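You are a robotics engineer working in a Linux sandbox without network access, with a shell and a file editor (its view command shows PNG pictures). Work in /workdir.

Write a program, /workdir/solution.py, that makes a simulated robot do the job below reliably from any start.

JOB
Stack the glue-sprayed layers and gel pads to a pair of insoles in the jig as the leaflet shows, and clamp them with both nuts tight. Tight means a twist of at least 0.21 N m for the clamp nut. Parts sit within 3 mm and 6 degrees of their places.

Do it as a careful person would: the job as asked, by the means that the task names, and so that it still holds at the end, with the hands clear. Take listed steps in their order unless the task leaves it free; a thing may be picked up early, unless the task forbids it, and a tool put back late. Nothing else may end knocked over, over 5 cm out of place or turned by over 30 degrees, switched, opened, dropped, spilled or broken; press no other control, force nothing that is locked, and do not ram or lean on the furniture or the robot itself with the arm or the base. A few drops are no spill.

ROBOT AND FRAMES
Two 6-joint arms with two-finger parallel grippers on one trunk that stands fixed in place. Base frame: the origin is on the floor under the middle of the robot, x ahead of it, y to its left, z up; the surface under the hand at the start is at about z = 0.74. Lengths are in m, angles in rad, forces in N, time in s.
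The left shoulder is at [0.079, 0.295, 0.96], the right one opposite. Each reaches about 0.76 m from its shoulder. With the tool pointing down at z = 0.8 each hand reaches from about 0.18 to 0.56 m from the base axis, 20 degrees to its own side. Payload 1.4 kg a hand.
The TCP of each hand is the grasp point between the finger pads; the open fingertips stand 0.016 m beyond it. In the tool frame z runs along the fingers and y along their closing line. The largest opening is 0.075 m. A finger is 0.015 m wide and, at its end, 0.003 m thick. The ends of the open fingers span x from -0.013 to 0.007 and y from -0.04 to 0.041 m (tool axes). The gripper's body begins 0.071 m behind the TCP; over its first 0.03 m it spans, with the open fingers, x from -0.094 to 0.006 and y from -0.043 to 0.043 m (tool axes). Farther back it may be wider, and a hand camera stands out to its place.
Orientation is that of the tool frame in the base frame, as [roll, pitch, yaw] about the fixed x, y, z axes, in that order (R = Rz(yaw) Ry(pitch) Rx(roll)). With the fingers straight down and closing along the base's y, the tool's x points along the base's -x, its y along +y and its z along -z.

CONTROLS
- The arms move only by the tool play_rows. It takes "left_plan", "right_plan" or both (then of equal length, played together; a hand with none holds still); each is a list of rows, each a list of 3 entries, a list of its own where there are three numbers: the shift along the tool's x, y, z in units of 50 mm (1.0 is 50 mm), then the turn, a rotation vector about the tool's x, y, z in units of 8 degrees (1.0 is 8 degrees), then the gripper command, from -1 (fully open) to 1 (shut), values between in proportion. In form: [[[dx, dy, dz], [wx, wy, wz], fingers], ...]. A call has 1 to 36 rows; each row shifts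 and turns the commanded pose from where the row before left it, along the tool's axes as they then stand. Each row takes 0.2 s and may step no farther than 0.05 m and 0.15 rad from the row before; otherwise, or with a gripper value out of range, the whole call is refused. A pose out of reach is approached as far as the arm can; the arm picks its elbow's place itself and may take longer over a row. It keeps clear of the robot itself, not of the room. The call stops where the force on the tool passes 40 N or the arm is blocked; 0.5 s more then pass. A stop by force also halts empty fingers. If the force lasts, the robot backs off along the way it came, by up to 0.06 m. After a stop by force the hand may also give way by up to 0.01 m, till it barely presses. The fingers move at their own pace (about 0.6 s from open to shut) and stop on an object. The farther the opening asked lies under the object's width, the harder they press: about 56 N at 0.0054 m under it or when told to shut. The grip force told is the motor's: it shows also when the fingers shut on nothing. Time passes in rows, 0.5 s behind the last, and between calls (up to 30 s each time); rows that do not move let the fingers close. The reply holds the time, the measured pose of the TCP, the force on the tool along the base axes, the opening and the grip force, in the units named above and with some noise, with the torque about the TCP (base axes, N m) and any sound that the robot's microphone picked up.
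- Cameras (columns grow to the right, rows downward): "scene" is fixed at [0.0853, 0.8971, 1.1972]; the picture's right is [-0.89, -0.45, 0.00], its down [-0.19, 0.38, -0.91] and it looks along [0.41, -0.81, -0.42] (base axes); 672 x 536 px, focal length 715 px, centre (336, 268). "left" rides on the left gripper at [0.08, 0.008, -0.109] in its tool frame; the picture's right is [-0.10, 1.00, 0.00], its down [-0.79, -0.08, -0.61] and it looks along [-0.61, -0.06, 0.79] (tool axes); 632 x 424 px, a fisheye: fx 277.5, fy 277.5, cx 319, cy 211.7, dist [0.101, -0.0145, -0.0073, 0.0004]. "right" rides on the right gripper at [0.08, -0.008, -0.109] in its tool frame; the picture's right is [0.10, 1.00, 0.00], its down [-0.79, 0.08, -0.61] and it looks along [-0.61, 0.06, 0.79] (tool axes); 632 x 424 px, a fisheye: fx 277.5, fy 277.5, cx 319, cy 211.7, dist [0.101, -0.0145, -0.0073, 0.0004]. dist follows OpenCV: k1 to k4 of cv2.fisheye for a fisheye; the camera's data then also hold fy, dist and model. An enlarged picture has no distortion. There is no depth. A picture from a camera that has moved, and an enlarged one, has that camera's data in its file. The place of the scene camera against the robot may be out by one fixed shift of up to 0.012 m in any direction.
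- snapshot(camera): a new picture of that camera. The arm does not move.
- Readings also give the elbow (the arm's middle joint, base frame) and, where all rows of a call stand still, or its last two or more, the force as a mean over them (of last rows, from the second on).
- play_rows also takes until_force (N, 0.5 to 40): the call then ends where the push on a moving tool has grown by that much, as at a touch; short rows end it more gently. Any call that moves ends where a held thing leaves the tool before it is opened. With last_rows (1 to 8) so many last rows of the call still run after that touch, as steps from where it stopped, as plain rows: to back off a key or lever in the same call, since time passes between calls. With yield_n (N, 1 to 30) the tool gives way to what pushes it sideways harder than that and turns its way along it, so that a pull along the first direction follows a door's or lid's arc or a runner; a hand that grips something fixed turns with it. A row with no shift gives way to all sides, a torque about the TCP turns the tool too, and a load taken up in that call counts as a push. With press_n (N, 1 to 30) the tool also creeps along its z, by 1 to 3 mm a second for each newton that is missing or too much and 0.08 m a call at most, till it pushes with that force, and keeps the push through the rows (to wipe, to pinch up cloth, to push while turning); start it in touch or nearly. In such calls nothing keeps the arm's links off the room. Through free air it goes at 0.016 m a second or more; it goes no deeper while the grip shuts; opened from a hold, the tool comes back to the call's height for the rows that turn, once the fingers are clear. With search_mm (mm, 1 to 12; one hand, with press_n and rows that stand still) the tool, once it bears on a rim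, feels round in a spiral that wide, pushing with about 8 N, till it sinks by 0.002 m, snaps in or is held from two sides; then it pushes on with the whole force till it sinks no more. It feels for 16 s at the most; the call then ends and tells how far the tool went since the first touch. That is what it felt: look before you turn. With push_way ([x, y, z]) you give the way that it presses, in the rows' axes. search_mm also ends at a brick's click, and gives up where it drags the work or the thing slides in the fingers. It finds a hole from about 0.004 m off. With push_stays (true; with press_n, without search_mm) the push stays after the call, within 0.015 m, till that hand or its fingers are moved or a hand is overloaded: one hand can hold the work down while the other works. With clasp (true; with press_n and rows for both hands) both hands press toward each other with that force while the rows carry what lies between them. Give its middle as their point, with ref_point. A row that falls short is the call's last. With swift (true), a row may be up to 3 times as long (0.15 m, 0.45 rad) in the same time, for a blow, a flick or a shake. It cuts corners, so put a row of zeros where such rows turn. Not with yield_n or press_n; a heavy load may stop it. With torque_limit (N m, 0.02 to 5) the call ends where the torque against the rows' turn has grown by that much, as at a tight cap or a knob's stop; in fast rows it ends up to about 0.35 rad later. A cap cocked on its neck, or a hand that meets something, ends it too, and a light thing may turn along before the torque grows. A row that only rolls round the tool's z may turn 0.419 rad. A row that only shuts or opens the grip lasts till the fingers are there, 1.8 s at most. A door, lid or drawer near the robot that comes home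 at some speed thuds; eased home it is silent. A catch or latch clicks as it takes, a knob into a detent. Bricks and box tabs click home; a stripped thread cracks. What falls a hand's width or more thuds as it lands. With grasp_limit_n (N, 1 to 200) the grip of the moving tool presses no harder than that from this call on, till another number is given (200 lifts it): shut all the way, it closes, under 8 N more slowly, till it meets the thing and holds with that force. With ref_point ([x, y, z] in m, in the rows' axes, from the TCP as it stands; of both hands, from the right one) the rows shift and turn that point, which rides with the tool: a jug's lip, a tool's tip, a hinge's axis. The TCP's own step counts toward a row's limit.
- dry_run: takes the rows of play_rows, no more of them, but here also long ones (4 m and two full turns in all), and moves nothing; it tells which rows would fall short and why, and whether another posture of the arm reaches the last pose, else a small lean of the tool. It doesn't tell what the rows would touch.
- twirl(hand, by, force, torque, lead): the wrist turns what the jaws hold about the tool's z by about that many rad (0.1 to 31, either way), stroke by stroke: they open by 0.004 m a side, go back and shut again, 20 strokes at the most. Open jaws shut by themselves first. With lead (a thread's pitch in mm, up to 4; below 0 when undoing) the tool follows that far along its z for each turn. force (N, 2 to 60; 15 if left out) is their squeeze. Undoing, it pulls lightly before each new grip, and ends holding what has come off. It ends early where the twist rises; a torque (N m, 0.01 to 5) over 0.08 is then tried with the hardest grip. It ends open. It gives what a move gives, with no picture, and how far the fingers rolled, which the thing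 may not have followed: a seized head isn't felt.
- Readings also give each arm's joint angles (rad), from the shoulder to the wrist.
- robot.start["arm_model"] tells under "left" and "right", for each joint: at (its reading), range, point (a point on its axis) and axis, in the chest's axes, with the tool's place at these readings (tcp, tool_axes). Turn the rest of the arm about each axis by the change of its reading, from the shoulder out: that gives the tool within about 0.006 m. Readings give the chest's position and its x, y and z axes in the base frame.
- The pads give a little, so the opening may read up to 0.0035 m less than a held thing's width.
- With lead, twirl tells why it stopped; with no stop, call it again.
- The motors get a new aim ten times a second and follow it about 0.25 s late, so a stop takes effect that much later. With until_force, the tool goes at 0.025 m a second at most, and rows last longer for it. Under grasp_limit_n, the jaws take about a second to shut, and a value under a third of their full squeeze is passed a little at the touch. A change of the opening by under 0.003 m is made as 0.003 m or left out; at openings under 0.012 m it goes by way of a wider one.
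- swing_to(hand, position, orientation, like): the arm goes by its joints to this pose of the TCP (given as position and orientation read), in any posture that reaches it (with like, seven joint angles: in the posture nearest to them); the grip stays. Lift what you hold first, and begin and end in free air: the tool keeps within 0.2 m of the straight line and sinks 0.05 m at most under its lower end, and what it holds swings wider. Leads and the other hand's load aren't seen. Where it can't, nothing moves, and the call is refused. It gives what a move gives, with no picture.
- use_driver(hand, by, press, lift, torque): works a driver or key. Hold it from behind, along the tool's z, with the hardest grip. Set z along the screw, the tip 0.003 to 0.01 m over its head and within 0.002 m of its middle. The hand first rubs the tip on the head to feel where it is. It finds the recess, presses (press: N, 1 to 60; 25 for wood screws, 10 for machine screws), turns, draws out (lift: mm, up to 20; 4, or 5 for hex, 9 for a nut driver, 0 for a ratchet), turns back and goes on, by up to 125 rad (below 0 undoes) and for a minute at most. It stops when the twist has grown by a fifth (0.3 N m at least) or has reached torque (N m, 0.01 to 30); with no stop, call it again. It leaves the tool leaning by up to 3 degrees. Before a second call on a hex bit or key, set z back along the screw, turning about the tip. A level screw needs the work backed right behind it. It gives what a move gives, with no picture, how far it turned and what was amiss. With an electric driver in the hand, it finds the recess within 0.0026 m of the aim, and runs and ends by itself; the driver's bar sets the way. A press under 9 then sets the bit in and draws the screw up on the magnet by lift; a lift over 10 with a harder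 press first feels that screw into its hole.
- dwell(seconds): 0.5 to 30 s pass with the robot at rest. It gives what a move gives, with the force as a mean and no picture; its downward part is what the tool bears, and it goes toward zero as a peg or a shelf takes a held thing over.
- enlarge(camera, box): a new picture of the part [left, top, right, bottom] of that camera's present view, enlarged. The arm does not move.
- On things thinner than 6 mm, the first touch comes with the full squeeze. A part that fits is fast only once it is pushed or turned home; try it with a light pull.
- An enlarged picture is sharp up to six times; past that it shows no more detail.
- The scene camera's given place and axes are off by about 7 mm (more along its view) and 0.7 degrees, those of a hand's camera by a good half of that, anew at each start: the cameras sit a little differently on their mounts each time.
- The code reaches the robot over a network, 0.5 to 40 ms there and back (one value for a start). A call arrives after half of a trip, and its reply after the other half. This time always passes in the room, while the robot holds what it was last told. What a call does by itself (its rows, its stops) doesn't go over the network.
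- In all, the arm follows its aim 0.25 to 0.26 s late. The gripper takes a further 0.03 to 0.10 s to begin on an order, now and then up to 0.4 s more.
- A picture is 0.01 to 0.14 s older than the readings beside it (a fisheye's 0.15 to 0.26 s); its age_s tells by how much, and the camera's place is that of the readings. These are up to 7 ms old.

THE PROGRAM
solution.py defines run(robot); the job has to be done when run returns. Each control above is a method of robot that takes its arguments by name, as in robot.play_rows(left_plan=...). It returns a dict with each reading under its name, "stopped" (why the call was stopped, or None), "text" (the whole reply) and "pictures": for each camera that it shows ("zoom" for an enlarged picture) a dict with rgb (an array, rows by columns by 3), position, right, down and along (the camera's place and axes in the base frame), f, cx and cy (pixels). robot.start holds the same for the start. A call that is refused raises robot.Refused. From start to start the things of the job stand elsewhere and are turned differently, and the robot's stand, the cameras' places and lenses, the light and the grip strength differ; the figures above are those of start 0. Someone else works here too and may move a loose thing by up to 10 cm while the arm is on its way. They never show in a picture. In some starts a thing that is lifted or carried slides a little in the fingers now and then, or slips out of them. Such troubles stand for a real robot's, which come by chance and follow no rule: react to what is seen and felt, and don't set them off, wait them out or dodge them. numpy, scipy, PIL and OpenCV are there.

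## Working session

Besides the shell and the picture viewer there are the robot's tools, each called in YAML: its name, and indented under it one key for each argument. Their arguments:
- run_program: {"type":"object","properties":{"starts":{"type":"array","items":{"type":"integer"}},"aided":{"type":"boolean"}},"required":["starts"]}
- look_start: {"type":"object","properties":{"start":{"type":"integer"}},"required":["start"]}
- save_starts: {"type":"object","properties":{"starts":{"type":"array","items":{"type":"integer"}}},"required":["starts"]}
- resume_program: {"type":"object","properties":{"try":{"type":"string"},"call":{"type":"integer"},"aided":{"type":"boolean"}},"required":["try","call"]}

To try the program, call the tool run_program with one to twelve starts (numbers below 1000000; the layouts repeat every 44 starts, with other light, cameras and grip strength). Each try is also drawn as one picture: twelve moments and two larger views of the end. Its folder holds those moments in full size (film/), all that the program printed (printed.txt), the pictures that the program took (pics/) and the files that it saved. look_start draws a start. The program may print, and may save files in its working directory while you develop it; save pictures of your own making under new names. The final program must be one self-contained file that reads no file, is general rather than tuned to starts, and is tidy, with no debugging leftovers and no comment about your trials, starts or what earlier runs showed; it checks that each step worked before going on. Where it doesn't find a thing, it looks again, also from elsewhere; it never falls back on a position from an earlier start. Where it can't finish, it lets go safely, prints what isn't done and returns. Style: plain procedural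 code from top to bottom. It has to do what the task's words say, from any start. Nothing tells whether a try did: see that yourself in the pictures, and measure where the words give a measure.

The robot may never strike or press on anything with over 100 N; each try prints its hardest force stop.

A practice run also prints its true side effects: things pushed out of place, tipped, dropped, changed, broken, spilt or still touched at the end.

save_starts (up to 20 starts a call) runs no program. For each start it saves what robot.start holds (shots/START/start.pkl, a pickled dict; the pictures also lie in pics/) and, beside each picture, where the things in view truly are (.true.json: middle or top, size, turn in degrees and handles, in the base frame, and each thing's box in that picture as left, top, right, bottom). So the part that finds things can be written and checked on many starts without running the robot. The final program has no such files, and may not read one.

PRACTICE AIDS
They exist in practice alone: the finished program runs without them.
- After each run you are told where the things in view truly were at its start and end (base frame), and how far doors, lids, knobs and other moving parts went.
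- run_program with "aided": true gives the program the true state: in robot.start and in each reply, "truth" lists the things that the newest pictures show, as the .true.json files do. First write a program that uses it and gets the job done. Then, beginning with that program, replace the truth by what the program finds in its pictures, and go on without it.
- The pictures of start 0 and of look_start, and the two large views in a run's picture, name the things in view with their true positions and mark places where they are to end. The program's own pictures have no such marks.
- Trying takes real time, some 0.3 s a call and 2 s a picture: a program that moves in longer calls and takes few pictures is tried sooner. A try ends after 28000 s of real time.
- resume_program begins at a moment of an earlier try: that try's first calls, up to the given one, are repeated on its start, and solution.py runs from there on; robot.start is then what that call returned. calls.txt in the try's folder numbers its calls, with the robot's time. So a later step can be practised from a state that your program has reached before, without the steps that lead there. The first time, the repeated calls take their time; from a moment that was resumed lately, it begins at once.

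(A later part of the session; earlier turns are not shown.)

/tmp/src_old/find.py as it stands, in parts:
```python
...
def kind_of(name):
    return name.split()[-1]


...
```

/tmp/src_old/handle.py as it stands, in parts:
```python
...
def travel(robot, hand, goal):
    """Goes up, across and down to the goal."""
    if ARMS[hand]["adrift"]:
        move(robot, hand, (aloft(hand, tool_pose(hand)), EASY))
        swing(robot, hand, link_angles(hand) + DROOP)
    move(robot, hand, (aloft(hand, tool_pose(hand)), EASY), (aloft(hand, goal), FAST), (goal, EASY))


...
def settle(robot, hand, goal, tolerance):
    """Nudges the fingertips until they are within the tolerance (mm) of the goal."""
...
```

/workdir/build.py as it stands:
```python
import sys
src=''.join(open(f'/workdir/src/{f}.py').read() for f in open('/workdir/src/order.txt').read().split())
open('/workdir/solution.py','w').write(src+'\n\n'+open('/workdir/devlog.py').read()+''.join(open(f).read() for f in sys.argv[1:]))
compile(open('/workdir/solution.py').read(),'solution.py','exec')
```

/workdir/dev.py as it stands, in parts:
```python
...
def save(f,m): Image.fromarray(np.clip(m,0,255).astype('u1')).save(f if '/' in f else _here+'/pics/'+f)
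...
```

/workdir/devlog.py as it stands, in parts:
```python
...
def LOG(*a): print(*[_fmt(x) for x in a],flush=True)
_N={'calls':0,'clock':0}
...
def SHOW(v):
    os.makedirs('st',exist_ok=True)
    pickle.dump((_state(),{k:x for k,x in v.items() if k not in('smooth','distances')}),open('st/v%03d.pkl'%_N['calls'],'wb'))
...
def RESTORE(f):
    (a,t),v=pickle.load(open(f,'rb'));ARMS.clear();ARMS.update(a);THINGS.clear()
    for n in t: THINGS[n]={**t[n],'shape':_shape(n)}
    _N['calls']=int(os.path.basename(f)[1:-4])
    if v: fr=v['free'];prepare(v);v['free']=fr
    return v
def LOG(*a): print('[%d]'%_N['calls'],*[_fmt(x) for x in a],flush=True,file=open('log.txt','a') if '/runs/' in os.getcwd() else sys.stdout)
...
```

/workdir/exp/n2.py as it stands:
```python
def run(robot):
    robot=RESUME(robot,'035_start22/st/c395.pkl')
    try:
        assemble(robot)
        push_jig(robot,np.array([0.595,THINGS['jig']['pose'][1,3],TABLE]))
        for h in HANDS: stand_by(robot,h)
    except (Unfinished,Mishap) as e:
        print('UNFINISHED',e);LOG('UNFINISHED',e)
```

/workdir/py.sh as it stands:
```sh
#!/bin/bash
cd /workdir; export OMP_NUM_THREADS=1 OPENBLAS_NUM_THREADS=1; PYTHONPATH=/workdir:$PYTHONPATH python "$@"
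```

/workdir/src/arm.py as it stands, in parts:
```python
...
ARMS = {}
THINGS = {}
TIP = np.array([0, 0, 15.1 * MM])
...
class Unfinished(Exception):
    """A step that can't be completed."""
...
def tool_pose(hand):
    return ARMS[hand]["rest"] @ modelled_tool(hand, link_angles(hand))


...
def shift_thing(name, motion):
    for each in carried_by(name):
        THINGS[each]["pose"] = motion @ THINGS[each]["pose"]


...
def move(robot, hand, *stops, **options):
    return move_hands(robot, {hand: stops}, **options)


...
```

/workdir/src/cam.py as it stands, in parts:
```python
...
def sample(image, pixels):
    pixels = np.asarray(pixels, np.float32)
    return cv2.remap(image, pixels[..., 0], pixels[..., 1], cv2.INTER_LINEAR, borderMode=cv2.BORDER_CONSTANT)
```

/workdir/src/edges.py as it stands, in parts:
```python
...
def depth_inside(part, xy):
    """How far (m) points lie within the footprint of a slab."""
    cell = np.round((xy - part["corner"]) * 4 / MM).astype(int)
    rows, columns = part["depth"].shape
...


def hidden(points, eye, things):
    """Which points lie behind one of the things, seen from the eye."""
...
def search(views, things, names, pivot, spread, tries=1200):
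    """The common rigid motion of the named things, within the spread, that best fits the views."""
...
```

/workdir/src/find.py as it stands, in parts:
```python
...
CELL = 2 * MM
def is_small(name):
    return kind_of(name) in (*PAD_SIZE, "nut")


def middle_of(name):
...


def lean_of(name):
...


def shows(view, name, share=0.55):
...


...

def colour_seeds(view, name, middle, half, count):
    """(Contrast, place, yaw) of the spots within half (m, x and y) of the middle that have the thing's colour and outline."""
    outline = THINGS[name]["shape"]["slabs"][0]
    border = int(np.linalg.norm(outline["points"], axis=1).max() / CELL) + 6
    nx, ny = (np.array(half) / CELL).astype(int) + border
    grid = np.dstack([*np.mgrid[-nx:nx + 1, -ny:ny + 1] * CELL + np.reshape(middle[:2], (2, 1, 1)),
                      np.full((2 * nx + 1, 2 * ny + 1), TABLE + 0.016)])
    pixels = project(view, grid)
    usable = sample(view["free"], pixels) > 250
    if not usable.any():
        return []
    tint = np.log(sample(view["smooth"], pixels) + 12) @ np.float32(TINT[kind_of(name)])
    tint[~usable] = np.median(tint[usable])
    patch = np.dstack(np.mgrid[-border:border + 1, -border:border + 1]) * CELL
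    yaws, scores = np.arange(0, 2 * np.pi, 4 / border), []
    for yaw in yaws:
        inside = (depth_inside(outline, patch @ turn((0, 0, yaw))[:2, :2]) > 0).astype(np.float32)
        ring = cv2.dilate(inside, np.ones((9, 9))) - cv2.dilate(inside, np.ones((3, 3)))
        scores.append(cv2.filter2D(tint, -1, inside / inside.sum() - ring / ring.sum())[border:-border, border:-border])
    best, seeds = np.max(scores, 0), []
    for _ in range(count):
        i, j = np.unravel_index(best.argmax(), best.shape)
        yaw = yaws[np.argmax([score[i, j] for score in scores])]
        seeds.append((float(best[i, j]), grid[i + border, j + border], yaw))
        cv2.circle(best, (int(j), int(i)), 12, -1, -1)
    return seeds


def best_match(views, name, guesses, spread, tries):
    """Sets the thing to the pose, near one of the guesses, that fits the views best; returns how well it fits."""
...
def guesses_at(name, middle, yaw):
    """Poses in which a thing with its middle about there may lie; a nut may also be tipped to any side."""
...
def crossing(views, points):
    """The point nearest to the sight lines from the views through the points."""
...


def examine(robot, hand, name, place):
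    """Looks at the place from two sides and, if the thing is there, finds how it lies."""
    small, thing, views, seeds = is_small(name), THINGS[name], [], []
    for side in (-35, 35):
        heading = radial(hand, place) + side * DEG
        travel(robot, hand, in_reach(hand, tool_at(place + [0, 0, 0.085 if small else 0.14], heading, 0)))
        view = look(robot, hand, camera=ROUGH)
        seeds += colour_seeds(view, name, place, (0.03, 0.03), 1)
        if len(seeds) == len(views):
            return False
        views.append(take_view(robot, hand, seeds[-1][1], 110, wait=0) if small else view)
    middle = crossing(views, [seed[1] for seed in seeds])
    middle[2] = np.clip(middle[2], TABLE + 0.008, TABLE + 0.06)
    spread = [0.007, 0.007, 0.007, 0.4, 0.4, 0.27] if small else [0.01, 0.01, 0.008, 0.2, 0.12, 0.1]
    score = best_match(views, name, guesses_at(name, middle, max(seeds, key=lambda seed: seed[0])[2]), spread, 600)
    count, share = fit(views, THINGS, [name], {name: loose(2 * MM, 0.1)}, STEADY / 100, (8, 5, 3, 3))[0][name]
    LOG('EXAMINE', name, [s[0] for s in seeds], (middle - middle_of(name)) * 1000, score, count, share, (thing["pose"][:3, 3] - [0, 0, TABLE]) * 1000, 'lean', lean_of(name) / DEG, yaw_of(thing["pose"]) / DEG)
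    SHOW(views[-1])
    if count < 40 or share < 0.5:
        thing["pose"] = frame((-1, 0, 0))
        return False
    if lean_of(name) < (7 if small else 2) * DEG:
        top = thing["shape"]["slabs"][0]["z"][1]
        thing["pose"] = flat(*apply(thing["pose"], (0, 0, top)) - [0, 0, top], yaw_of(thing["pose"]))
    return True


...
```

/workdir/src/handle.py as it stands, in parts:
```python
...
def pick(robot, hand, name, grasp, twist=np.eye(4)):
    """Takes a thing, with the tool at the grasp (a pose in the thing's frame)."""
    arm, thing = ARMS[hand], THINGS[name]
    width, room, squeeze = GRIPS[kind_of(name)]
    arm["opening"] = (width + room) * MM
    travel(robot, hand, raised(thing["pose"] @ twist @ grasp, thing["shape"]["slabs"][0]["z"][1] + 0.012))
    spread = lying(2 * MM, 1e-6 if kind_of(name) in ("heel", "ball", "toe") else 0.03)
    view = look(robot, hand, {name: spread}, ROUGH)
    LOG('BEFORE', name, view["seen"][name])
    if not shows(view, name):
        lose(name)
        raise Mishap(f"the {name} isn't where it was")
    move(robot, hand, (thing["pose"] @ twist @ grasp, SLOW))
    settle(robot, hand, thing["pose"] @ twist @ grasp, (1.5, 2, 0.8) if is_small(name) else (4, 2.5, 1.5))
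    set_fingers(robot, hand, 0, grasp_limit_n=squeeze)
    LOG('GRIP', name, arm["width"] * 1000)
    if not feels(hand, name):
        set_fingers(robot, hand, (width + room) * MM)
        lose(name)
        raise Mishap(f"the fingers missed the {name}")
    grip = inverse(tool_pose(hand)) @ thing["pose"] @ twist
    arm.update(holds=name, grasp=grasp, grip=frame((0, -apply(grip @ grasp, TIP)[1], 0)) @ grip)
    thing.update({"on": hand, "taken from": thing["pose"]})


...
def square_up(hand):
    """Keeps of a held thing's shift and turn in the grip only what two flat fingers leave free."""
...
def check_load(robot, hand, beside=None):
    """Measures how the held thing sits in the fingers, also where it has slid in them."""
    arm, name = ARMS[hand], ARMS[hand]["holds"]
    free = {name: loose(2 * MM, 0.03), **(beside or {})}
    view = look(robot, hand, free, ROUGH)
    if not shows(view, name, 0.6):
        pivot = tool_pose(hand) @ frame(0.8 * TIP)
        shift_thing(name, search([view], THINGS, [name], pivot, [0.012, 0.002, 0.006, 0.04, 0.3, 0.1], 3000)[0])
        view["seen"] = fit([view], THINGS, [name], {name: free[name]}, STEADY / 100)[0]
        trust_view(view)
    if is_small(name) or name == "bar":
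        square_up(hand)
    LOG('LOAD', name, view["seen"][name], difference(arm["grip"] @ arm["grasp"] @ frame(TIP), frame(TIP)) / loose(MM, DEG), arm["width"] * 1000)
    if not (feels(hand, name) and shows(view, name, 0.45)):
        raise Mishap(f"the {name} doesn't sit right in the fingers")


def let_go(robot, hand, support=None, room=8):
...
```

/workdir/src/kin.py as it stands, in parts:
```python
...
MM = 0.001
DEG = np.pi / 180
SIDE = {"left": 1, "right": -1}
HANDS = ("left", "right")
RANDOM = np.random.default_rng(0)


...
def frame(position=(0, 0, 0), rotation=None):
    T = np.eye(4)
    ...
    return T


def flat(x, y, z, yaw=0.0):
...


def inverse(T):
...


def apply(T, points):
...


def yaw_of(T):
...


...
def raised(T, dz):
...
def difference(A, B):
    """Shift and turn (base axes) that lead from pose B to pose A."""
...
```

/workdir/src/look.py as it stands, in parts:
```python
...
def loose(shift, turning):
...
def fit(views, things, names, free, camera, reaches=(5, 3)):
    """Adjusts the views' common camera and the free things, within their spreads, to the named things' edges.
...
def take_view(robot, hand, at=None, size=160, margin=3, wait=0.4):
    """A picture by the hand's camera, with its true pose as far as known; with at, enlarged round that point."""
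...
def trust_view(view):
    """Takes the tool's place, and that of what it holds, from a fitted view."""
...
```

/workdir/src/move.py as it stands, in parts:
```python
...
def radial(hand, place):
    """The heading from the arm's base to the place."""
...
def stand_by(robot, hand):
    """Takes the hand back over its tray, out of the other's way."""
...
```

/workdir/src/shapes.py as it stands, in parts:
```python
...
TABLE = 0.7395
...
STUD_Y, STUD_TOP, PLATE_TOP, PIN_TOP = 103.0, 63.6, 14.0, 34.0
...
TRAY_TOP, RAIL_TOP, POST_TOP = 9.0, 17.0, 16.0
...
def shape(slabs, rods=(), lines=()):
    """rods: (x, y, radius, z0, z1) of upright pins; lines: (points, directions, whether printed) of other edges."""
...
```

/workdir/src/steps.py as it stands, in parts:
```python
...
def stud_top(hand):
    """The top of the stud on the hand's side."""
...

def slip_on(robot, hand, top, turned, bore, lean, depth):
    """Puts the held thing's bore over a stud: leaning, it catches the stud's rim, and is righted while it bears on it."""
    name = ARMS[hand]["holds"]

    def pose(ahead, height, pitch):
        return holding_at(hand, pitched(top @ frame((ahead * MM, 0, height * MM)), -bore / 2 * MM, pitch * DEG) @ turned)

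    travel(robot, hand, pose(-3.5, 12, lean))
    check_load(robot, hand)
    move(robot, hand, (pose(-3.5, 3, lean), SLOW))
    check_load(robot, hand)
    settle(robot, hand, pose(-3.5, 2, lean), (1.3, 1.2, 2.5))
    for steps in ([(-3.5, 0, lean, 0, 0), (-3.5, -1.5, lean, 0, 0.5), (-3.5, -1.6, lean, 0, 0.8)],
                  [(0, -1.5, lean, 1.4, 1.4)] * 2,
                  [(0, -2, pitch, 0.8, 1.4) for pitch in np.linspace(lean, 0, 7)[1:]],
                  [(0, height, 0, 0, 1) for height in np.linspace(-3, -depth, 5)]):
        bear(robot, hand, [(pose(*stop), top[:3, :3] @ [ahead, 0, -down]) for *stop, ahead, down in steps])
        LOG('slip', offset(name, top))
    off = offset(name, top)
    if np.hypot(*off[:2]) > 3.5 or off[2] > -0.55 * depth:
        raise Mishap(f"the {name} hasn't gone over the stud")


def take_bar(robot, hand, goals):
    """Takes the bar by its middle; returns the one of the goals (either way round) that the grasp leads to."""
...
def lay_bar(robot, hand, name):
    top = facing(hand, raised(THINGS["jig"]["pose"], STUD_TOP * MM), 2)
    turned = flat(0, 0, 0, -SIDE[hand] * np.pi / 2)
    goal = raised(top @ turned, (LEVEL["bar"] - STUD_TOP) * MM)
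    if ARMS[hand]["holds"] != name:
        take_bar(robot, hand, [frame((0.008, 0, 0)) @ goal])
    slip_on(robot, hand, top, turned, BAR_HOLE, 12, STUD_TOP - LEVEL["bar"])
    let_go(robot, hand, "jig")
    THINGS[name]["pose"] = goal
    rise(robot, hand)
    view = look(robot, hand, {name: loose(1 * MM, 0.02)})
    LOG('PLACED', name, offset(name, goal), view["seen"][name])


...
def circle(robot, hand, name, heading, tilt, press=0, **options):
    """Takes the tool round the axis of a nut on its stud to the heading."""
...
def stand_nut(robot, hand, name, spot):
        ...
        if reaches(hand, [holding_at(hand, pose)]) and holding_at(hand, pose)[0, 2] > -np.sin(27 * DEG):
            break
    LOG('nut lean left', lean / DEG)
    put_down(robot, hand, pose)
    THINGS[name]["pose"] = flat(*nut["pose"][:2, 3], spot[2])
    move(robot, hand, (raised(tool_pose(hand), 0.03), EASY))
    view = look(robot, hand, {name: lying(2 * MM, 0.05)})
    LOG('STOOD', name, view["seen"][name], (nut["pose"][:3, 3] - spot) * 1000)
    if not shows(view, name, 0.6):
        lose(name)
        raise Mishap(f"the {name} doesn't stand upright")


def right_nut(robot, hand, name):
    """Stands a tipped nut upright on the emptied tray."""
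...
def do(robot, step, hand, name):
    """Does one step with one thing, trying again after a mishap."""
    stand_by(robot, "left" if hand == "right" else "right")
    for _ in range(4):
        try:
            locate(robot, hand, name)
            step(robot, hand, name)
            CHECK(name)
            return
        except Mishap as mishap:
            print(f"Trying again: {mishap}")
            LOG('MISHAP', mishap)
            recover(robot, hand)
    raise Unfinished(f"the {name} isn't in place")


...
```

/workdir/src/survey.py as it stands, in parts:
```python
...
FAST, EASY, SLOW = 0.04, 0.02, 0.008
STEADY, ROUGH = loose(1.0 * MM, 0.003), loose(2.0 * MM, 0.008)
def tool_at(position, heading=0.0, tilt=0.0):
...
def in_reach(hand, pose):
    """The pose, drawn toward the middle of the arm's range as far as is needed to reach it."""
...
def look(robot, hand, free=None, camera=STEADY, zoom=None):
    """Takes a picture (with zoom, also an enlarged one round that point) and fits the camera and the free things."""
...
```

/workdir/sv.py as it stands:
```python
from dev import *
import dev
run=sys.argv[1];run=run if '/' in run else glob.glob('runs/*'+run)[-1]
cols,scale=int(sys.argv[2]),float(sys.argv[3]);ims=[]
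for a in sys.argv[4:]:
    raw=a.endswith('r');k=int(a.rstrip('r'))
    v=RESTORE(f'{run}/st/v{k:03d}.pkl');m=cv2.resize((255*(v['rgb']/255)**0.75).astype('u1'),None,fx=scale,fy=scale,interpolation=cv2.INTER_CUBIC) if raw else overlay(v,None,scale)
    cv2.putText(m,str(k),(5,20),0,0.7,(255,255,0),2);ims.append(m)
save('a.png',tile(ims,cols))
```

View /workdir/pics/a.png

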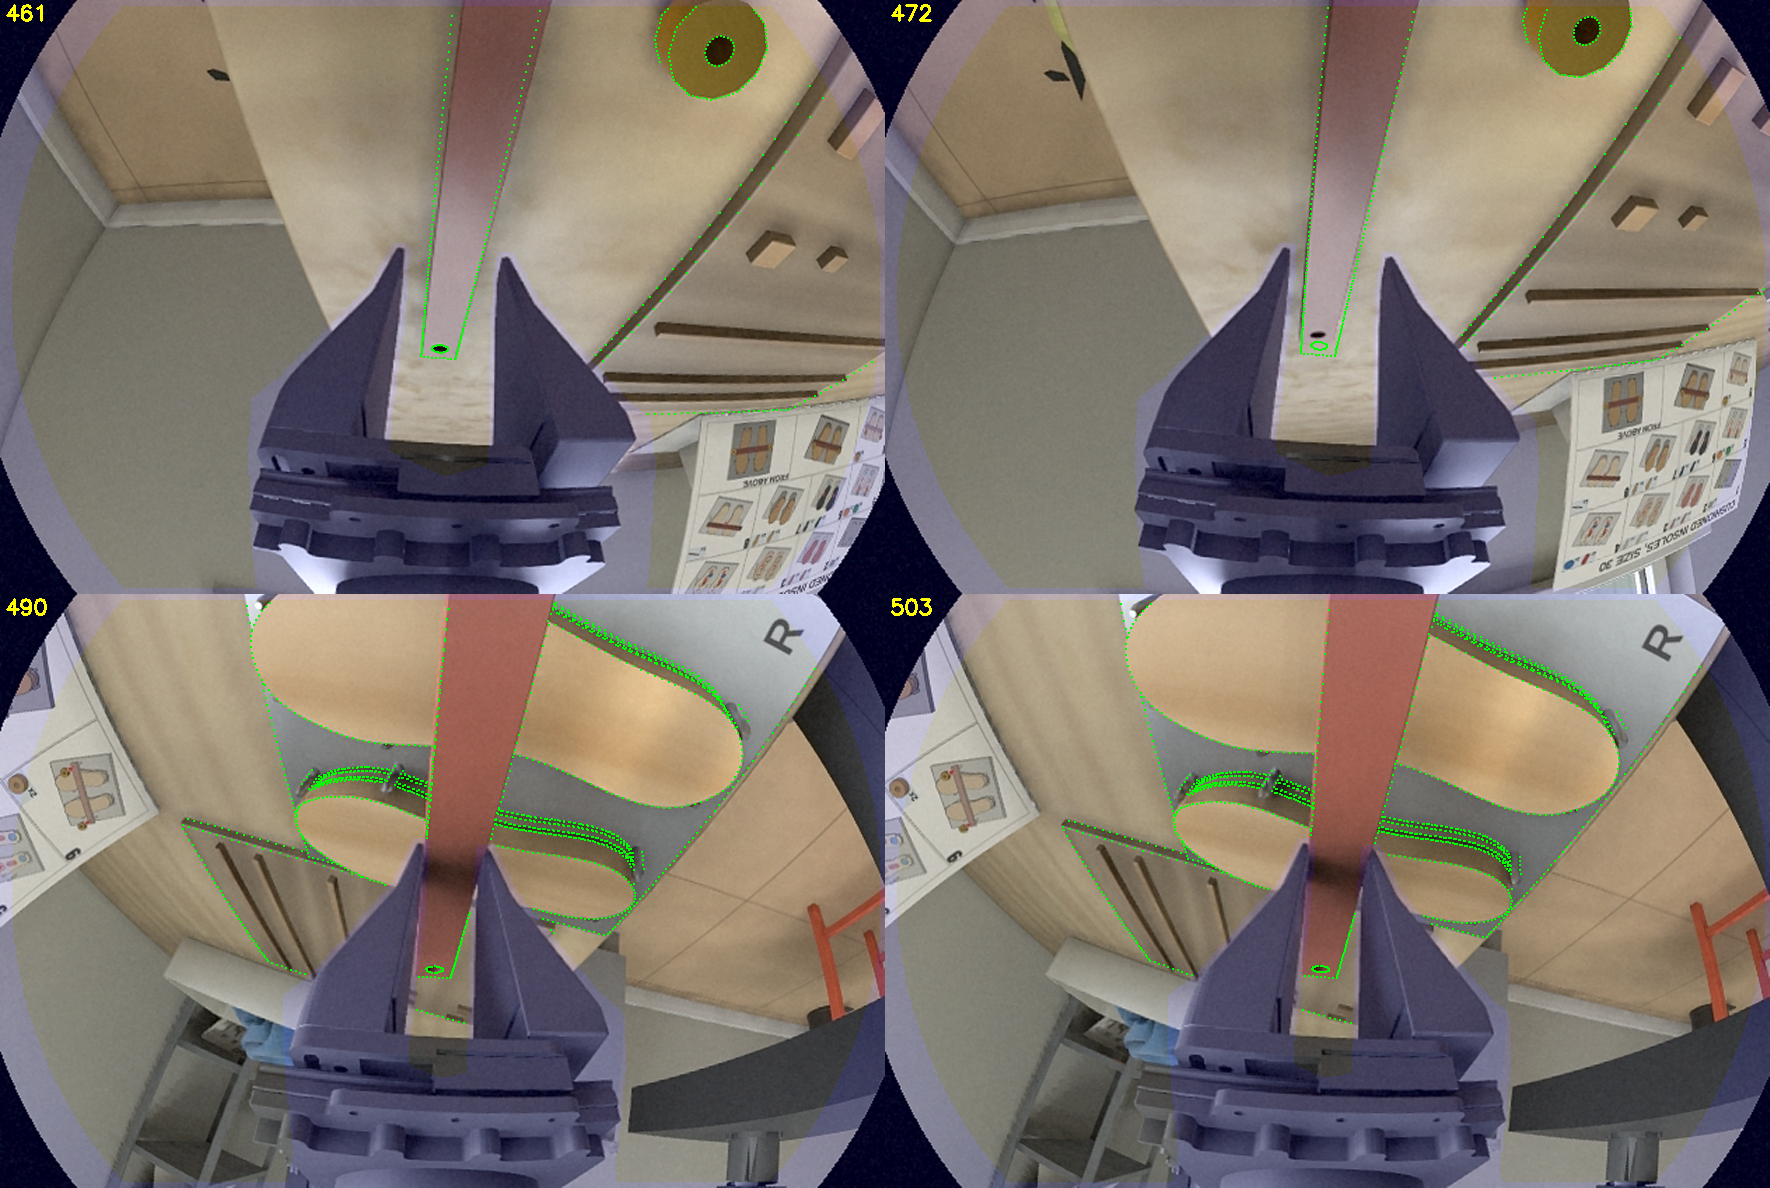

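```bash
cd /workdir && python - <<'E'
s=open('src/find.py').read()
s=s.replace('''def colour_seeds(''','''def refit(view, name, pivot, extent, spread):
    """Seeks a thing that the view doesn't show well within the extent round its pose."""
    if not shows(view, name, 0.7):
        shift_thing(name, search([view], THINGS, [name], pivot, extent, 3000)[0])
        view["seen"].update(fit([view], THINGS, [name], {name: spread}, STEADY / 100)[0])
        trust_view(view)


def colour_seeds(''')
s=s.replace('''    usable = sample(view["free"], pixels) > 250
''','''    twins = [THINGS[other] for other in THINGS if kind_of(other) == kind_of(name)]
    eye = view["pose"][:3, 3]
    taken = hidden(eye + 1.2 * (grid.reshape(-1, 3) - eye), eye, twins).reshape(grid.shape[:2])
    usable = (sample(view["free"], pixels) > 250) & (cv2.dilate(taken.astype(np.uint8), np.ones((3, 3))) == 0)
''')
s=s.replace('''        cv2.circle(best, (int(j), int(i)), 12, -1, -1)
''','''        cv2.ellipse(best, (int(j), int(i)), (min(border, 18), border), -yaw / DEG, 0, 360, -1, -1)
''')
a=s.index('def examine(')
s=s[:a]+'''def ground_under(name):
    """The heights at which the thing may rest where it is: on the table, or on other things."""
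    heights = [TABLE]
    for other, thing in THINGS.items():
        part = thing["shape"]["slabs"][0]
        if other != name and depth_inside(part, apply(inverse(thing["pose"]), middle_of(name))[:2]) > 0:
            tops = {"tray": (TRAY_TOP, RAIL_TOP), "jig": (PLATE_TOP,)}.get(kind_of(other), (part["z"][1] / MM,))
            heights += [thing["pose"][2, 3] + top * MM for top in tops]
    return np.array(heights)


def examine(robot, hand, name, place):
    """Looks at the place from two sides, and finds how the thing would lie there; returns how well that fits."""
    small, thing, views, seeds = is_small(name), THINGS[name], [], []
    for side in (-35, 35):
        heading = radial(hand, place) + side * DEG
        travel(robot, hand, in_reach(hand, tool_at(place + [0, 0, 0.085 if small else 0.14], heading, 0)))
        view = look(robot, hand, camera=ROUGH)
        seeds += colour_seeds(view, name, place, (0.03, 0.03), 1)
        if len(seeds) == len(views):
            return 0
        views.append(take_view(robot, hand, seeds[-1][1], 110, wait=0) if small else view)
    middle = crossing(views, [seed[1] for seed in seeds])
    middle[2] = np.clip(middle[2], TABLE + 0.008, TABLE + 0.06)
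    spread = [0.007, 0.007, 0.007, 0.4, 0.4, 0.27] if small else [0.02, 0.01, 0.008, 0.2, 0.12, 0.1]
    score = best_match(views, name, guesses_at(name, middle, max(seeds, key=lambda seed: seed[0])[2]), spread, 600)
    count, share = fit(views, THINGS, [name], {name: loose(2 * MM, 0.1)}, STEADY / 100, (8, 5, 3, 3))[0][name]
    LOG('EXAMINE', name, [s[0] for s in seeds], (middle - middle_of(name)) * 1000, score, count, share, (thing["pose"][:3, 3] - [0, 0, TABLE]) * 1000, 'lean', lean_of(name) / DEG, yaw_of(thing["pose"]) / DEG)
    SHOW(views[-1])
    if lean_of(name) < 30 * DEG:
        leaning, top = thing["pose"], np.array([0, 0, thing["shape"]["slabs"][0]["z"][1]])
        level = best_match(views, name, [flat(*apply(leaning, top) - top, yaw_of(leaning))], np.multiply(spread, (1, 1, 1, 0, 0, 1)), 1500)
        drop = thing["pose"][2, 3] - ground_under(name)
        LOG('level', level, drop * 1000)
        if level < score - 0.08 and leaning[2, 2] < np.cos((7 if small else 2) * DEG):
            thing["pose"] = leaning
        elif np.abs(drop).min() < 4 * MM or drop[0] < 0:
            thing["pose"] = raised(thing["pose"], -drop[np.abs(drop).argmin()])
        score = max(score, level)
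    return score if count > 40 else 0


def locate(robot, hand, name):
    """Seeks a lost thing round the place where it was expected, from several stations."""
    thing = THINGS[name]
    if "sought at" not in thing:
        return
    expected, nowhere = thing["sought at"], thing["pose"]
    ARMS[hand]["opening"] = 0.02
    stations = ((0, 0, 0), (0, 0.09, -40), (0, -0.09, 40), (-0.1, 0, 0), (0.08, 0, 60), (0.08, 0, -60))
    for number, (x, y, heading) in enumerate(stations):
        station = np.array([expected[0] + x, expected[1] + y, TABLE + 0.17])
        travel(robot, hand, in_reach(hand, tool_at(station, radial(hand, station) + heading * DEG, 0)))
        view, places = look(robot, hand, camera=ROUGH), []
        for contrast, place, yaw in colour_seeds(view, name, station, (0.16, 0.16), 5):
            if contrast > 0.06:
                outline = best_match([view], name, [flat(*place - [0, 0, 0.01], yaw)], [0.012, 0.008, 0.008, 0, 0, 0.1], 400)
                places.append((np.log(contrast) + 3 * outline - 4 * np.linalg.norm((place - expected)[:2]), place))
                LOG('seed', name, contrast, outline, place[:2] * 1000, places[-1][0])
        for _, place in sorted(places, key=lambda each: -each[0])[:2]:
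            thing["pose"] = nowhere
            if examine(robot, hand, name, place) > 0.7 - 0.03 * number:
                del thing["sought at"]
                return
        thing["pose"] = nowhere
    raise Unfinished(f"the {name} isn't found")
'''
open('src/find.py','w').write(s)

h=open('src/handle.py').read()
h=h.replace('''    view = look(robot, hand, {name: spread}, ROUGH)
''','''    view = look(robot, hand, {name: spread}, ROUGH)
    refit(view, name, thing["pose"], 6 * spread * (spread > 1e-5), spread)
''')
h=h.replace('''    if not shows(view, name, 0.6):
        pivot = tool_pose(hand) @ frame(0.8 * TIP)
        shift_thing(name, search([view], THINGS, [name], pivot, [0.012, 0.002, 0.006, 0.04, 0.3, 0.1], 3000)[0])
        view["seen"] = fit([view], THINGS, [name], {name: free[name]}, STEADY / 100)[0]
        trust_view(view)
''','''    refit(view, name, tool_pose(hand) @ frame(0.8 * TIP), [0.012, 0.002, 0.006, 0.04, 0.3, 0.1], free[name])
''')
h=h.replace('''doesn't sit right in the fingers")
''','''doesn't sit right in the fingers")
    return view
''')
open('src/handle.py','w').write(h)

s=open('src/steps.py').read()
s=s.replace('''def slip_on(''','''def watch_bar(robot, hand, view):
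    """Measures the held bar with the other hand's camera too: its own looks along it and can't tell its ends."""
    arm, bar = ARMS[hand], THINGS["bar"]
    views = [look(robot, OTHER[hand], {"bar": STEADY / 100}, ROUGH), view]
    shift_thing("bar", search(views[:1], THINGS, ["bar"], bar["pose"], [0.012, 0.002, 0.002, 0, 0.02, 0])[0])
    views[1]["free"][views[1]["size"][1] // 2:] = 0
    seen = fit(views, THINGS, ["bar"], {"bar": loose(2 * MM, 0.02)}, STEADY / 100)[0]
    LOG('WATCH', seen, difference(inverse(tool_pose(hand)) @ bar["pose"], arm["grip"]) / loose(MM, DEG))
    SHOW(views[0])
    arm["grip"] = inverse(tool_pose(hand)) @ bar["pose"]
    square_up(hand)


def slip_on(''')
s=s.replace('''    travel(robot, hand, pose(-3.5, 12, lean))
    check_load(robot, hand)
    move(robot, hand, (pose(-3.5, 3, lean), SLOW))
    check_load(robot, hand)
    settle(''','''    travel(robot, hand, pose(-3.5, 12, lean))
    for height in (12, 3):
        if height < 12:
            move(robot, hand, (pose(-3.5, height, lean), SLOW))
        view = check_load(robot, hand)
        if name == "bar":
            watch_bar(robot, hand, view)
    settle(''')
s=s.replace('''        take_bar(robot, hand, [frame((0.008, 0, 0)) @ goal])
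''','''        take_bar(robot, hand, [frame((0.008, 0, 0)) @ goal])
    other = OTHER[hand]
    travel(robot, other, in_reach(other, tool_at(stud_top(other) + [0.02, 0.075 * SIDE[other], 0.045])))
''')
s=s.replace('stand_by(robot, "left" if hand == "right" else "right")\n    for _ in range(4):','stand_by(robot, OTHER[hand])\n    for _ in range(7):')
open('src/steps.py','w').write(s)
k=open('src/kin.py').read()
k=k.replace('HANDS = ("left", "right")\n','HANDS = ("left", "right")\nOTHER = {"left": "right", "right": "left"}\n')
open('src/kin.py','w').write(k)
E
sed -i 's#035_start22/st/c395#036_start22/st/c459#' exp/n2.py; python build.py exp/n2.py; cat > /tmp/t.py <<'E'
from dev import *
v=RESTORE('runs/036_start22/st/v466.pkl')
for c,p,y in colour_seeds(v,'bar',THINGS['bar']['sought at'],(0.16,0.16),5):
    t=time.time();print(c,p,y,best_match([v],'bar',[flat(*p-[0,0,.01],y)],[0.012, 0.008, 0.008, 0, 0, 0.1], 400),time.time()-t)
import re
for s in (15,26):
  L=open(f'runs/033_start{s}/log.txt').read()
  for k,n in re.findall(r'\[(\d+)\] seeds (\w+ \w+|bar)',L):
    if n.startswith('bar'): n='bar'
    v=RESTORE(f'runs/033_start{s}/st/v{int(k):03d}.pkl');e=THINGS[n]['sought at']
    LOG(s,n,e[:2]*1e3,*[(c,best_match([v],n,[flat(*p-[0,0,.01],y)],[0.012, 0.008, 0.008, 0, 0, 0.1], 400),p[:2]*1e3) for c,p,y in colour_seeds(v,n,e,(0.16,0.16),5)])
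E
./py.sh /tmp/t.py
```

```text
0.22902150452136993 [ 0.522 -0.555  0.756] 6.25 0.8681156635284424 0.8217768669128418
0.11537783592939377 [ 0.392 -0.553  0.756] 0.0 0.5336193442344666 0.5134499073028564
0.06583239883184433 [ 0.522 -0.619  0.756] 3.1875 0.45369988679885864 0.564401388168335
0.05364922061562538 [ 0.64  -0.575  0.756] 6.0625 0.5685623288154602 0.3434183597564697
0.04919808357954025 [ 0.394 -0.667  0.756] 3.1875 0.287663072347641 0.5653259754180908
[29] 15 left nut [328 184] 0.64/0.80/[348 174] 0.10/0.19/[316 23.9] 0.10/0.24/[314 55.9] 0.09/0.22/[362 49.9] 0.09/0.27/[312 89.9]
[38] 15 right nut [328 -126] 0.54/0.87/[310 -44.1] 0.10/0.22/[364 -16.1] 0.10/0.24/[314 33.9] 0.10/0.21/[316 -2.1] 0.10/0.21/[362 25.9]
[60] 15 bar [328 13.9] 0.35/0.81/[340 5.9] 0.16/0.58/[328 134] 0.13/0.64/[346 -124] 0.05/0.45/[360 168] 0.04/0.15/[442 174]
[157] 15 right foam [508 -40.5] 0.12/0.32/[534 -78.5] 0.11/0.25/[420 -46.5] 0.10/0.30/[600 -146] 0.09/0.26/[560 -112] 0.09/0.24/[530 -154]
[337] 15 left cover [533 428] 0.46/0.51/[623 588] 0.27/0.90/[521 428] 0.22/0.35/[587 556] 0.17/0.25/[543 570] 0.15/0.36/[627 550]
[347] 15 left cover [612 555] 0.49/0.52/[606 715] 0.45/0.51/[694 577] 0.35/0.50/[572 635] 0.29/0.42/[772 619] 0.29/0.84/[522 427]
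[29] 26 left nut [473 141] 0.56/0.82/[497 127] 0.10/0.16/[487 -15.3] 0.10/0.23/[481 22.7] 0.09/0.19/[439 -13.3] 0.09/0.16/[435 14.7]
[38] 26 right nut [473 -169] 0.71/0.85/[461 -133] 0.10/0.11/[491 -55.3] 0.10/0.11/[487 -21.3] 0.10/0.22/[447 -77.3] 0.10/0.20/[439 -27.3]
[60] 26 bar [473 -29.3] 0.33/0.91/[465 -45.3] 0.14/0.42/[445 82.7] 0.11/0.42/[485 -173] 0.06/0.34/[473 131] 0.04/0.21/[507 109]
[241] 26 right heel [461 -80.1] 0.24/0.38/[431 -140] 0.23/0.39/[423 65.9] 0.22/0.45/[427 -64.1] 0.21/0.32/[423 27.9] 0.21/0.28/[429 -100]
[255] 26 right heel [461 -80.1] 0.22/0.37/[431 -140] 0.22/0.32/[423 67.9] 0.20/0.38/[429 -102] 0.20/0.33/[423 27.9] 0.19/0.40/[427 -62.1]
[267] 26 right heel [426 -142] 0.22/0.47/[432 -142] 0.22/0.24/[506 -20.2] 0.21/0.34/[426 -64.2] 0.20/0.37/[312 -118] 0.19/0.30/[428 -100]
[281] 26 right heel [426 -142] 0.23/0.36/[430 -140] 0.21/0.37/[422 17.8] 0.20/0.29/[428 -100] 0.19/0.35/[424 -10.2] 0.19/0.31/[426 -64.2]
[295] 26 right heel [426 -142] 0.31/0.51/[430 -142] 0.25/0.38/[432 -114] 0.23/0.62/[556 -28.2] 0.22/0.21/[512 -122] 0.21/0.42/[426 -62.2]
[309] 26 right heel [426 -142] 0.37/0.53/[368 -206] 0.35/0.34/[370 -254] 0.28/0.42/[372 -282] 0.26/0.33/[422 -84.2] 0.18/0.25/[534 -20.2]
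[323] 26 right heel [426 -142] 0.21/0.26/[428 -12.2] 0.20/0.33/[430 -100] 0.20/0.30/[430 -52.2] 0.20/0.59/[286 -248] 0.18/0.19/[528 -22.2]
[337] 26 right heel [426 -142] 0.22/0.40/[432 -140] 0.19/0.52/[288 -292] 0.17/0.33/[476 -42.2] 0.16/0.31/[434 -108] 0.15/0.43/[516 1.8]
```

```bash
cd /workdir && python - <<'E'
s=open('src/find.py').read()
s=s.replace('''    patch = np.dstack(''','''    wider = cv2.getStructuringElement(cv2.MORPH_ELLIPSE, (2 * int(outline["depth"].max() / CELL) + 11,) * 2)
    tint = cv2.morphologyEx(cv2.GaussianBlur(tint, (0, 0), 1), cv2.MORPH_TOPHAT, wider) * usable
    patch = np.dstack(''')
open('src/find.py','w').write(s)
E
./py.sh /tmp/t.py; ./py.sh sv.py 033_start26 2 1.2 241 255; cp pics/a.png pics/b.png;  ./py.sh sv.py 033_start15 2 1.2 157 337; python -c "
from PIL import Image
a,b=Image.open('/workdir/pics/a.png'),Image.open('/workdir/pics/b.png');c=Image.new('RGB',(a.width,a.height*2));c.paste(b,(0,0));c.paste(a,(0,a.height));c.save('/workdir/pics/a.png')"
```

```text
0.21324414014816284 [ 0.52  -0.555  0.756] 6.25 0.8682110905647278 0.5968866348266602
0.100552998483181 [ 0.39  -0.553  0.756] 0.0 0.5150842666625977 0.4670436382293701
0.0454842671751976 [ 0.628 -0.579  0.756] 6.0 0.5344319939613342 0.3803403377532959
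0.03386177495121956 [ 0.638 -0.543  0.756] 0.125 0.518178403377533 0.29671359062194824
0.03318406268954277 [ 0.378 -0.515  0.756] 5.8125 0.20203430950641632 0.4177124500274658
[29] 15 left nut [328 184] 0.27/0.81/[348 174] 0.03/0.54/[482 298] 0.03/0.54/[482 336] 0.02/0.38/[228 168] 0.02/0.21/[378 212]
[38] 15 right nut [328 -126] 0.27/0.87/[308 -44.1] 0.04/0.44/[472 -284] 0.03/0.53/[346 -128] 0.03/0.51/[422 -122] 0.02/0.27/[488 -226]
[60] 15 bar [328 13.9] 0.33/0.81/[340 3.9] 0.14/0.56/[328 132] 0.12/0.61/[346 -126] 0.04/0.36/[362 156] 0.04/0.24/[378 13.9]
[157] 15 right foam [508 -40.5] 0.10/0.32/[534 -78.5] 0.07/0.40/[598 -200] 0.07/0.29/[432 -78.5] 0.07/0.28/[418 -42.5] 0.06/0.21/[544 -114]
[337] 15 left cover [533 428] 0.24/0.90/[519 428] 0.14/0.51/[619 588] 0.12/0.30/[443 392] 0.11/0.27/[435 442] 0.10/0.19/[485 460]
[347] 15 left cover [612 555] 0.47/0.52/[598 709] 0.44/0.54/[694 577] 0.31/0.66/[580 633] 0.29/0.42/[772 619] 0.26/0.84/[522 425]
[29] 26 left nut [473 141] 0.20/0.82/[497 127] 0.03/0.47/[613 257] 0.03/0.18/[527 177] 0.03/0.26/[509 227] 0.02/0.21/[505 255]
[38] 26 right nut [473 -169] 0.33/0.89/[461 -135] 0.04/0.41/[485 -173] 0.03/0.53/[615 -323] 0.03/0.26/[523 -217] 0.03/0.26/[509 -265]
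[60] 26 bar [473 -29.3] 0.30/0.92/[465 -45.3] 0.13/0.35/[445 82.7] 0.10/0.42/[485 -173] 0.04/0.24/[405 103] 0.04/0.34/[473 131]
[241] 26 right heel [461 -80.1] 0.18/0.43/[427 -74.1] 0.18/0.22/[545 -22.1] 0.17/0.50/[531 69.9] 0.15/0.28/[427 -2.1] 0.13/0.32/[423 25.9]
[255] 26 right heel [461 -80.1] 0.16/0.37/[423 15.9] 0.16/0.31/[429 -92.1] 0.13/0.37/[575 79.9] 0.11/0.34/[525 -134] 0.10/0.37/[427 -64.1]
[267] 26 right heel [426 -142] 0.18/0.24/[504 -20.2] 0.18/0.34/[426 -72.2] 0.14/0.33/[426 -0.2] 0.12/0.64/[488 -42.2] 0.11/0.38/[312 -120]
[281] 26 right heel [426 -142] 0.19/0.38/[424 5.8] 0.16/0.29/[428 -90.2] 0.14/0.32/[402 -206] 0.13/0.36/[512 -0.2] 0.13/0.13/[528 -48.2]
[295] 26 right heel [426 -142] 0.25/0.50/[432 -142] 0.22/0.38/[434 -112] 0.20/0.17/[510 -122] 0.20/0.37/[482 -142] 0.19/0.30/[556 -30.2]
[309] 26 right heel [426 -142] 0.32/0.33/[370 -252] 0.30/0.53/[370 -206] 0.23/0.30/[372 -280] 0.19/0.34/[424 -82.2] 0.18/0.35/[532 -20.2]
[323] 26 right heel [426 -142] 0.19/0.29/[430 -76.2] 0.16/0.29/[518 -42.2] 0.15/0.38/[556 -134] 0.13/0.32/[586 -32.2] 0.13/0.26/[584 -134]
[337] 26 right heel [426 -142] 0.13/0.26/[470 -46.2] 0.09/0.25/[568 -28.2] 0.09/0.41/[524 -138] 0.09/0.39/[562 -132] 0.08/0.52/[286 -290]
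```

View /workdir/pics/a.png

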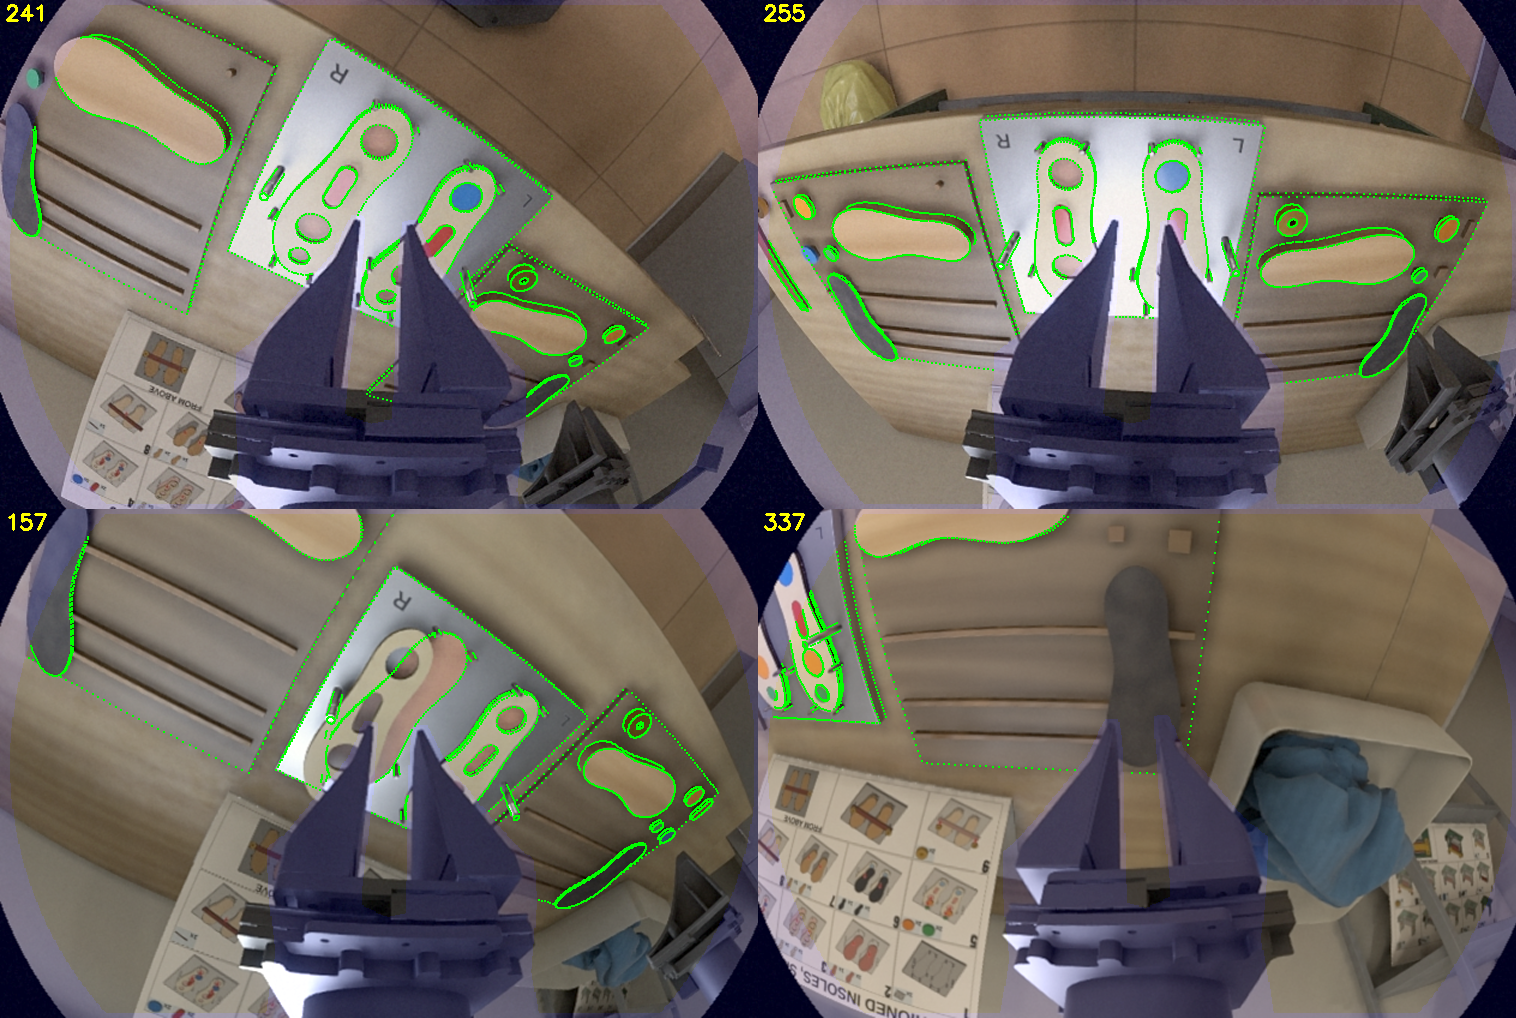

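```bash
cd /workdir && python - <<'E'
s=open('src/find.py').read()
s=s.replace('''(2 * int(outline["depth"].max() / CELL) + 11,) * 2)''','''(int(np.ptp(outline["points"][:, 1]) / CELL) + 10,) * 2)''')
a=s.index('def locate(')
s=s[:a]+'''def likely_places(view, name, station, expected):
    """The two spots in the view that look most like the thing, in colour and outline."""
    places, nowhere = [], THINGS[name]["pose"]
    for contrast, place, yaw in colour_seeds(view, name, station, (0.16, 0.16), 10 if is_small(name) else 5):
        if contrast > 0.05:
            outline = best_match([view], name, [flat(*place - [0, 0, 0.01], yaw)], [0.012, 0.008, 0.008, 0, 0, 0.1], 400)
            places.append((np.log(contrast) + 3 * outline - 4 * np.linalg.norm((place - expected)[:2]), place))
            LOG('seed', name, contrast, outline, place[:2] * 1000, places[-1][0])
    THINGS[name]["pose"] = nowhere
    return [place for _, place in sorted(places, key=lambda each: -each[0])[:2]]


def locate(robot, hand, name):
    """Seeks a lost thing from several stations, round where it was last and on the way that it was carried."""
    thing = THINGS[name]
    if "sought at" not in thing:
        return
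    last, nowhere = thing["sought at"], thing["pose"]
    first = thing.get("taken from", last)
    spots = [last, first, (first + last) / 2] if np.linalg.norm((first - last)[:2]) > 0.08 else [last]
    ARMS[hand]["opening"] = 0.02
    stations = ((0, 0, 0), (0, 0.09, -40), (0, -0.09, 40), (-0.1, 0, 0), (0.08, 0, 60), (0.08, 0, -60))
    for number, (x, y, heading) in enumerate(stations):
        for spot in spots:
            station = np.array([spot[0] + x, spot[1] + y, TABLE + 0.17])
            travel(robot, hand, in_reach(hand, tool_at(station, radial(hand, station) + heading * DEG, 0)))
            for place in likely_places(look(robot, hand, camera=ROUGH), name, station, spot):
                if examine(robot, hand, name, place) > 0.7 - 0.03 * number:
                    del thing["sought at"]
                    return
                thing["pose"] = nowhere
    raise Unfinished(f"the {name} isn't found")
'''
open('src/find.py','w').write(s)
h=open('src/handle.py').read()
h=h.replace('"taken from": thing["pose"]','"taken from": middle_of(name)')
open('src/handle.py','w').write(h)
d=open('devlog.py').read()
d=d.replace("    _N['calls']=int(","    for x in THINGS.values():\n        if np.ndim(x.get('taken from'))==2: x['taken from']=x['taken from'][:3,3]\n    _N['calls']=int(")
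open('devlog.py','w').write(d)
E
python build.py exp/n2.py
```

```text
(no output)
```

resume_program:
  try: "036_start22"
  call: 459

```text
start 22: the program ran to its end; ended at 1465 s after 252 calls; force stops 0; side effects: layup nut0 is still touched; picture: runs/037_start22/film.png
truly, at the start (base frame, m): lay-up jig middle [0.595, 0.01, 0.772], turned -90.0 degrees; left-foot fibre board middle [0.627, 0.209, 0.758], turned -91.0 degrees; left-foot cut-out foam layer middle [0.629, 0.309, 0.759], turned -91.0 degrees; left-foot top cover middle [0.63, 0.409, 0.758], turned -91.0 degrees; left-foot press block middle [0.465, 0.256, 0.756], turned -1.0 degrees; heel gel pad middle [0.502, 0.43, 0.758], turned -91.0 degrees; arch gel pad middle [0.434, 0.441, 0.758], turned -91.0 degrees; ball gel pad middle [0.429, 0.391, 0.758], turned -91.0 degrees; toe gel pad middle [0.498, 0.383, 0.758], turned -91.0 degrees; right-foot fibre board middle [0.617, -0.212, 0.758], turned -95.0 degrees; right-foot cut-out foam layer middle [0.609, -0.312, 0.759], turned -95.0 degrees; right-foot top cover middle [0.601, -0.412, 0.758], turned -95.0 degrees; right-foot press block middle [0.452, -0.244, 0.756], turned 175.0 degrees; heel gel pad middle [0.472, -0.42, 0.758], turned -95.0 degrees; arch gel pad middle [0.403, -0.425, 0.758], turned -95.0 degrees; ball gel pad middle [0.402, -0.375, 0.758], turned -95.0 degrees
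truly, at the end (base frame, m): lay-up jig middle [0.467, 0.028, 0.772], turned -87.0 degrees; left-foot fibre board middle [0.463, 0.08, 0.755], turned -87.0 degrees; left-foot cut-out foam layer middle [0.463, 0.08, 0.759], turned -87.0 degrees; left-foot top cover middle [0.464, 0.08, 0.763], turned -87.0 degrees; left-foot press block middle [0.464, 0.079, 0.772], turned -87.0 degrees; right-foot fibre board middle [0.469, -0.024, 0.755], turned -87.0 degrees; right-foot cut-out foam layer middle [0.469, -0.024, 0.759], turned -87.0 degrees; right-foot top cover middle [0.471, -0.025, 0.763], turned -87.0 degrees; right-foot press block middle [0.47, -0.025, 0.772], turned -87.0 degrees; clamp bar middle [0.466, 0.028, 0.783], turned -87.0 degrees; clamp nut middle [0.461, 0.131, 0.802], turned 73.0 degrees; clamp nut middle [0.395, -0.497, 0.748], turned -160.0 degrees; right-foot layer board middle [0.544, -0.301, 0.748], turned -95.0 degrees; left-foot layer board middle [0.561, 0.307, 0.748], turned -91.0 degrees; lay-up leaflet middle [0.847, -0.068, 0.873], turned -91.0 degrees
Trying again: the bar hasn't gone over the stud
Trying again: the bar hasn't gone over the stud
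Trying again: the fingers missed the left nut on its stud
Trying again: stopped in row 3 (left hand): the arm was blocked; the commanded pose is now the measured one
Trying again: stopped in row 3 (left hand): the arm was blocked; the commanded pose is now the measured one
Trying again: stopped in row 3 (left hand): the arm was blocked; the commanded pose is now the measured one
Trying again: the left hand doesn't reach [0.47 0.12 0.82]
UNFINISHED the left hand can't get near [0.47 0.12 0.83]
```

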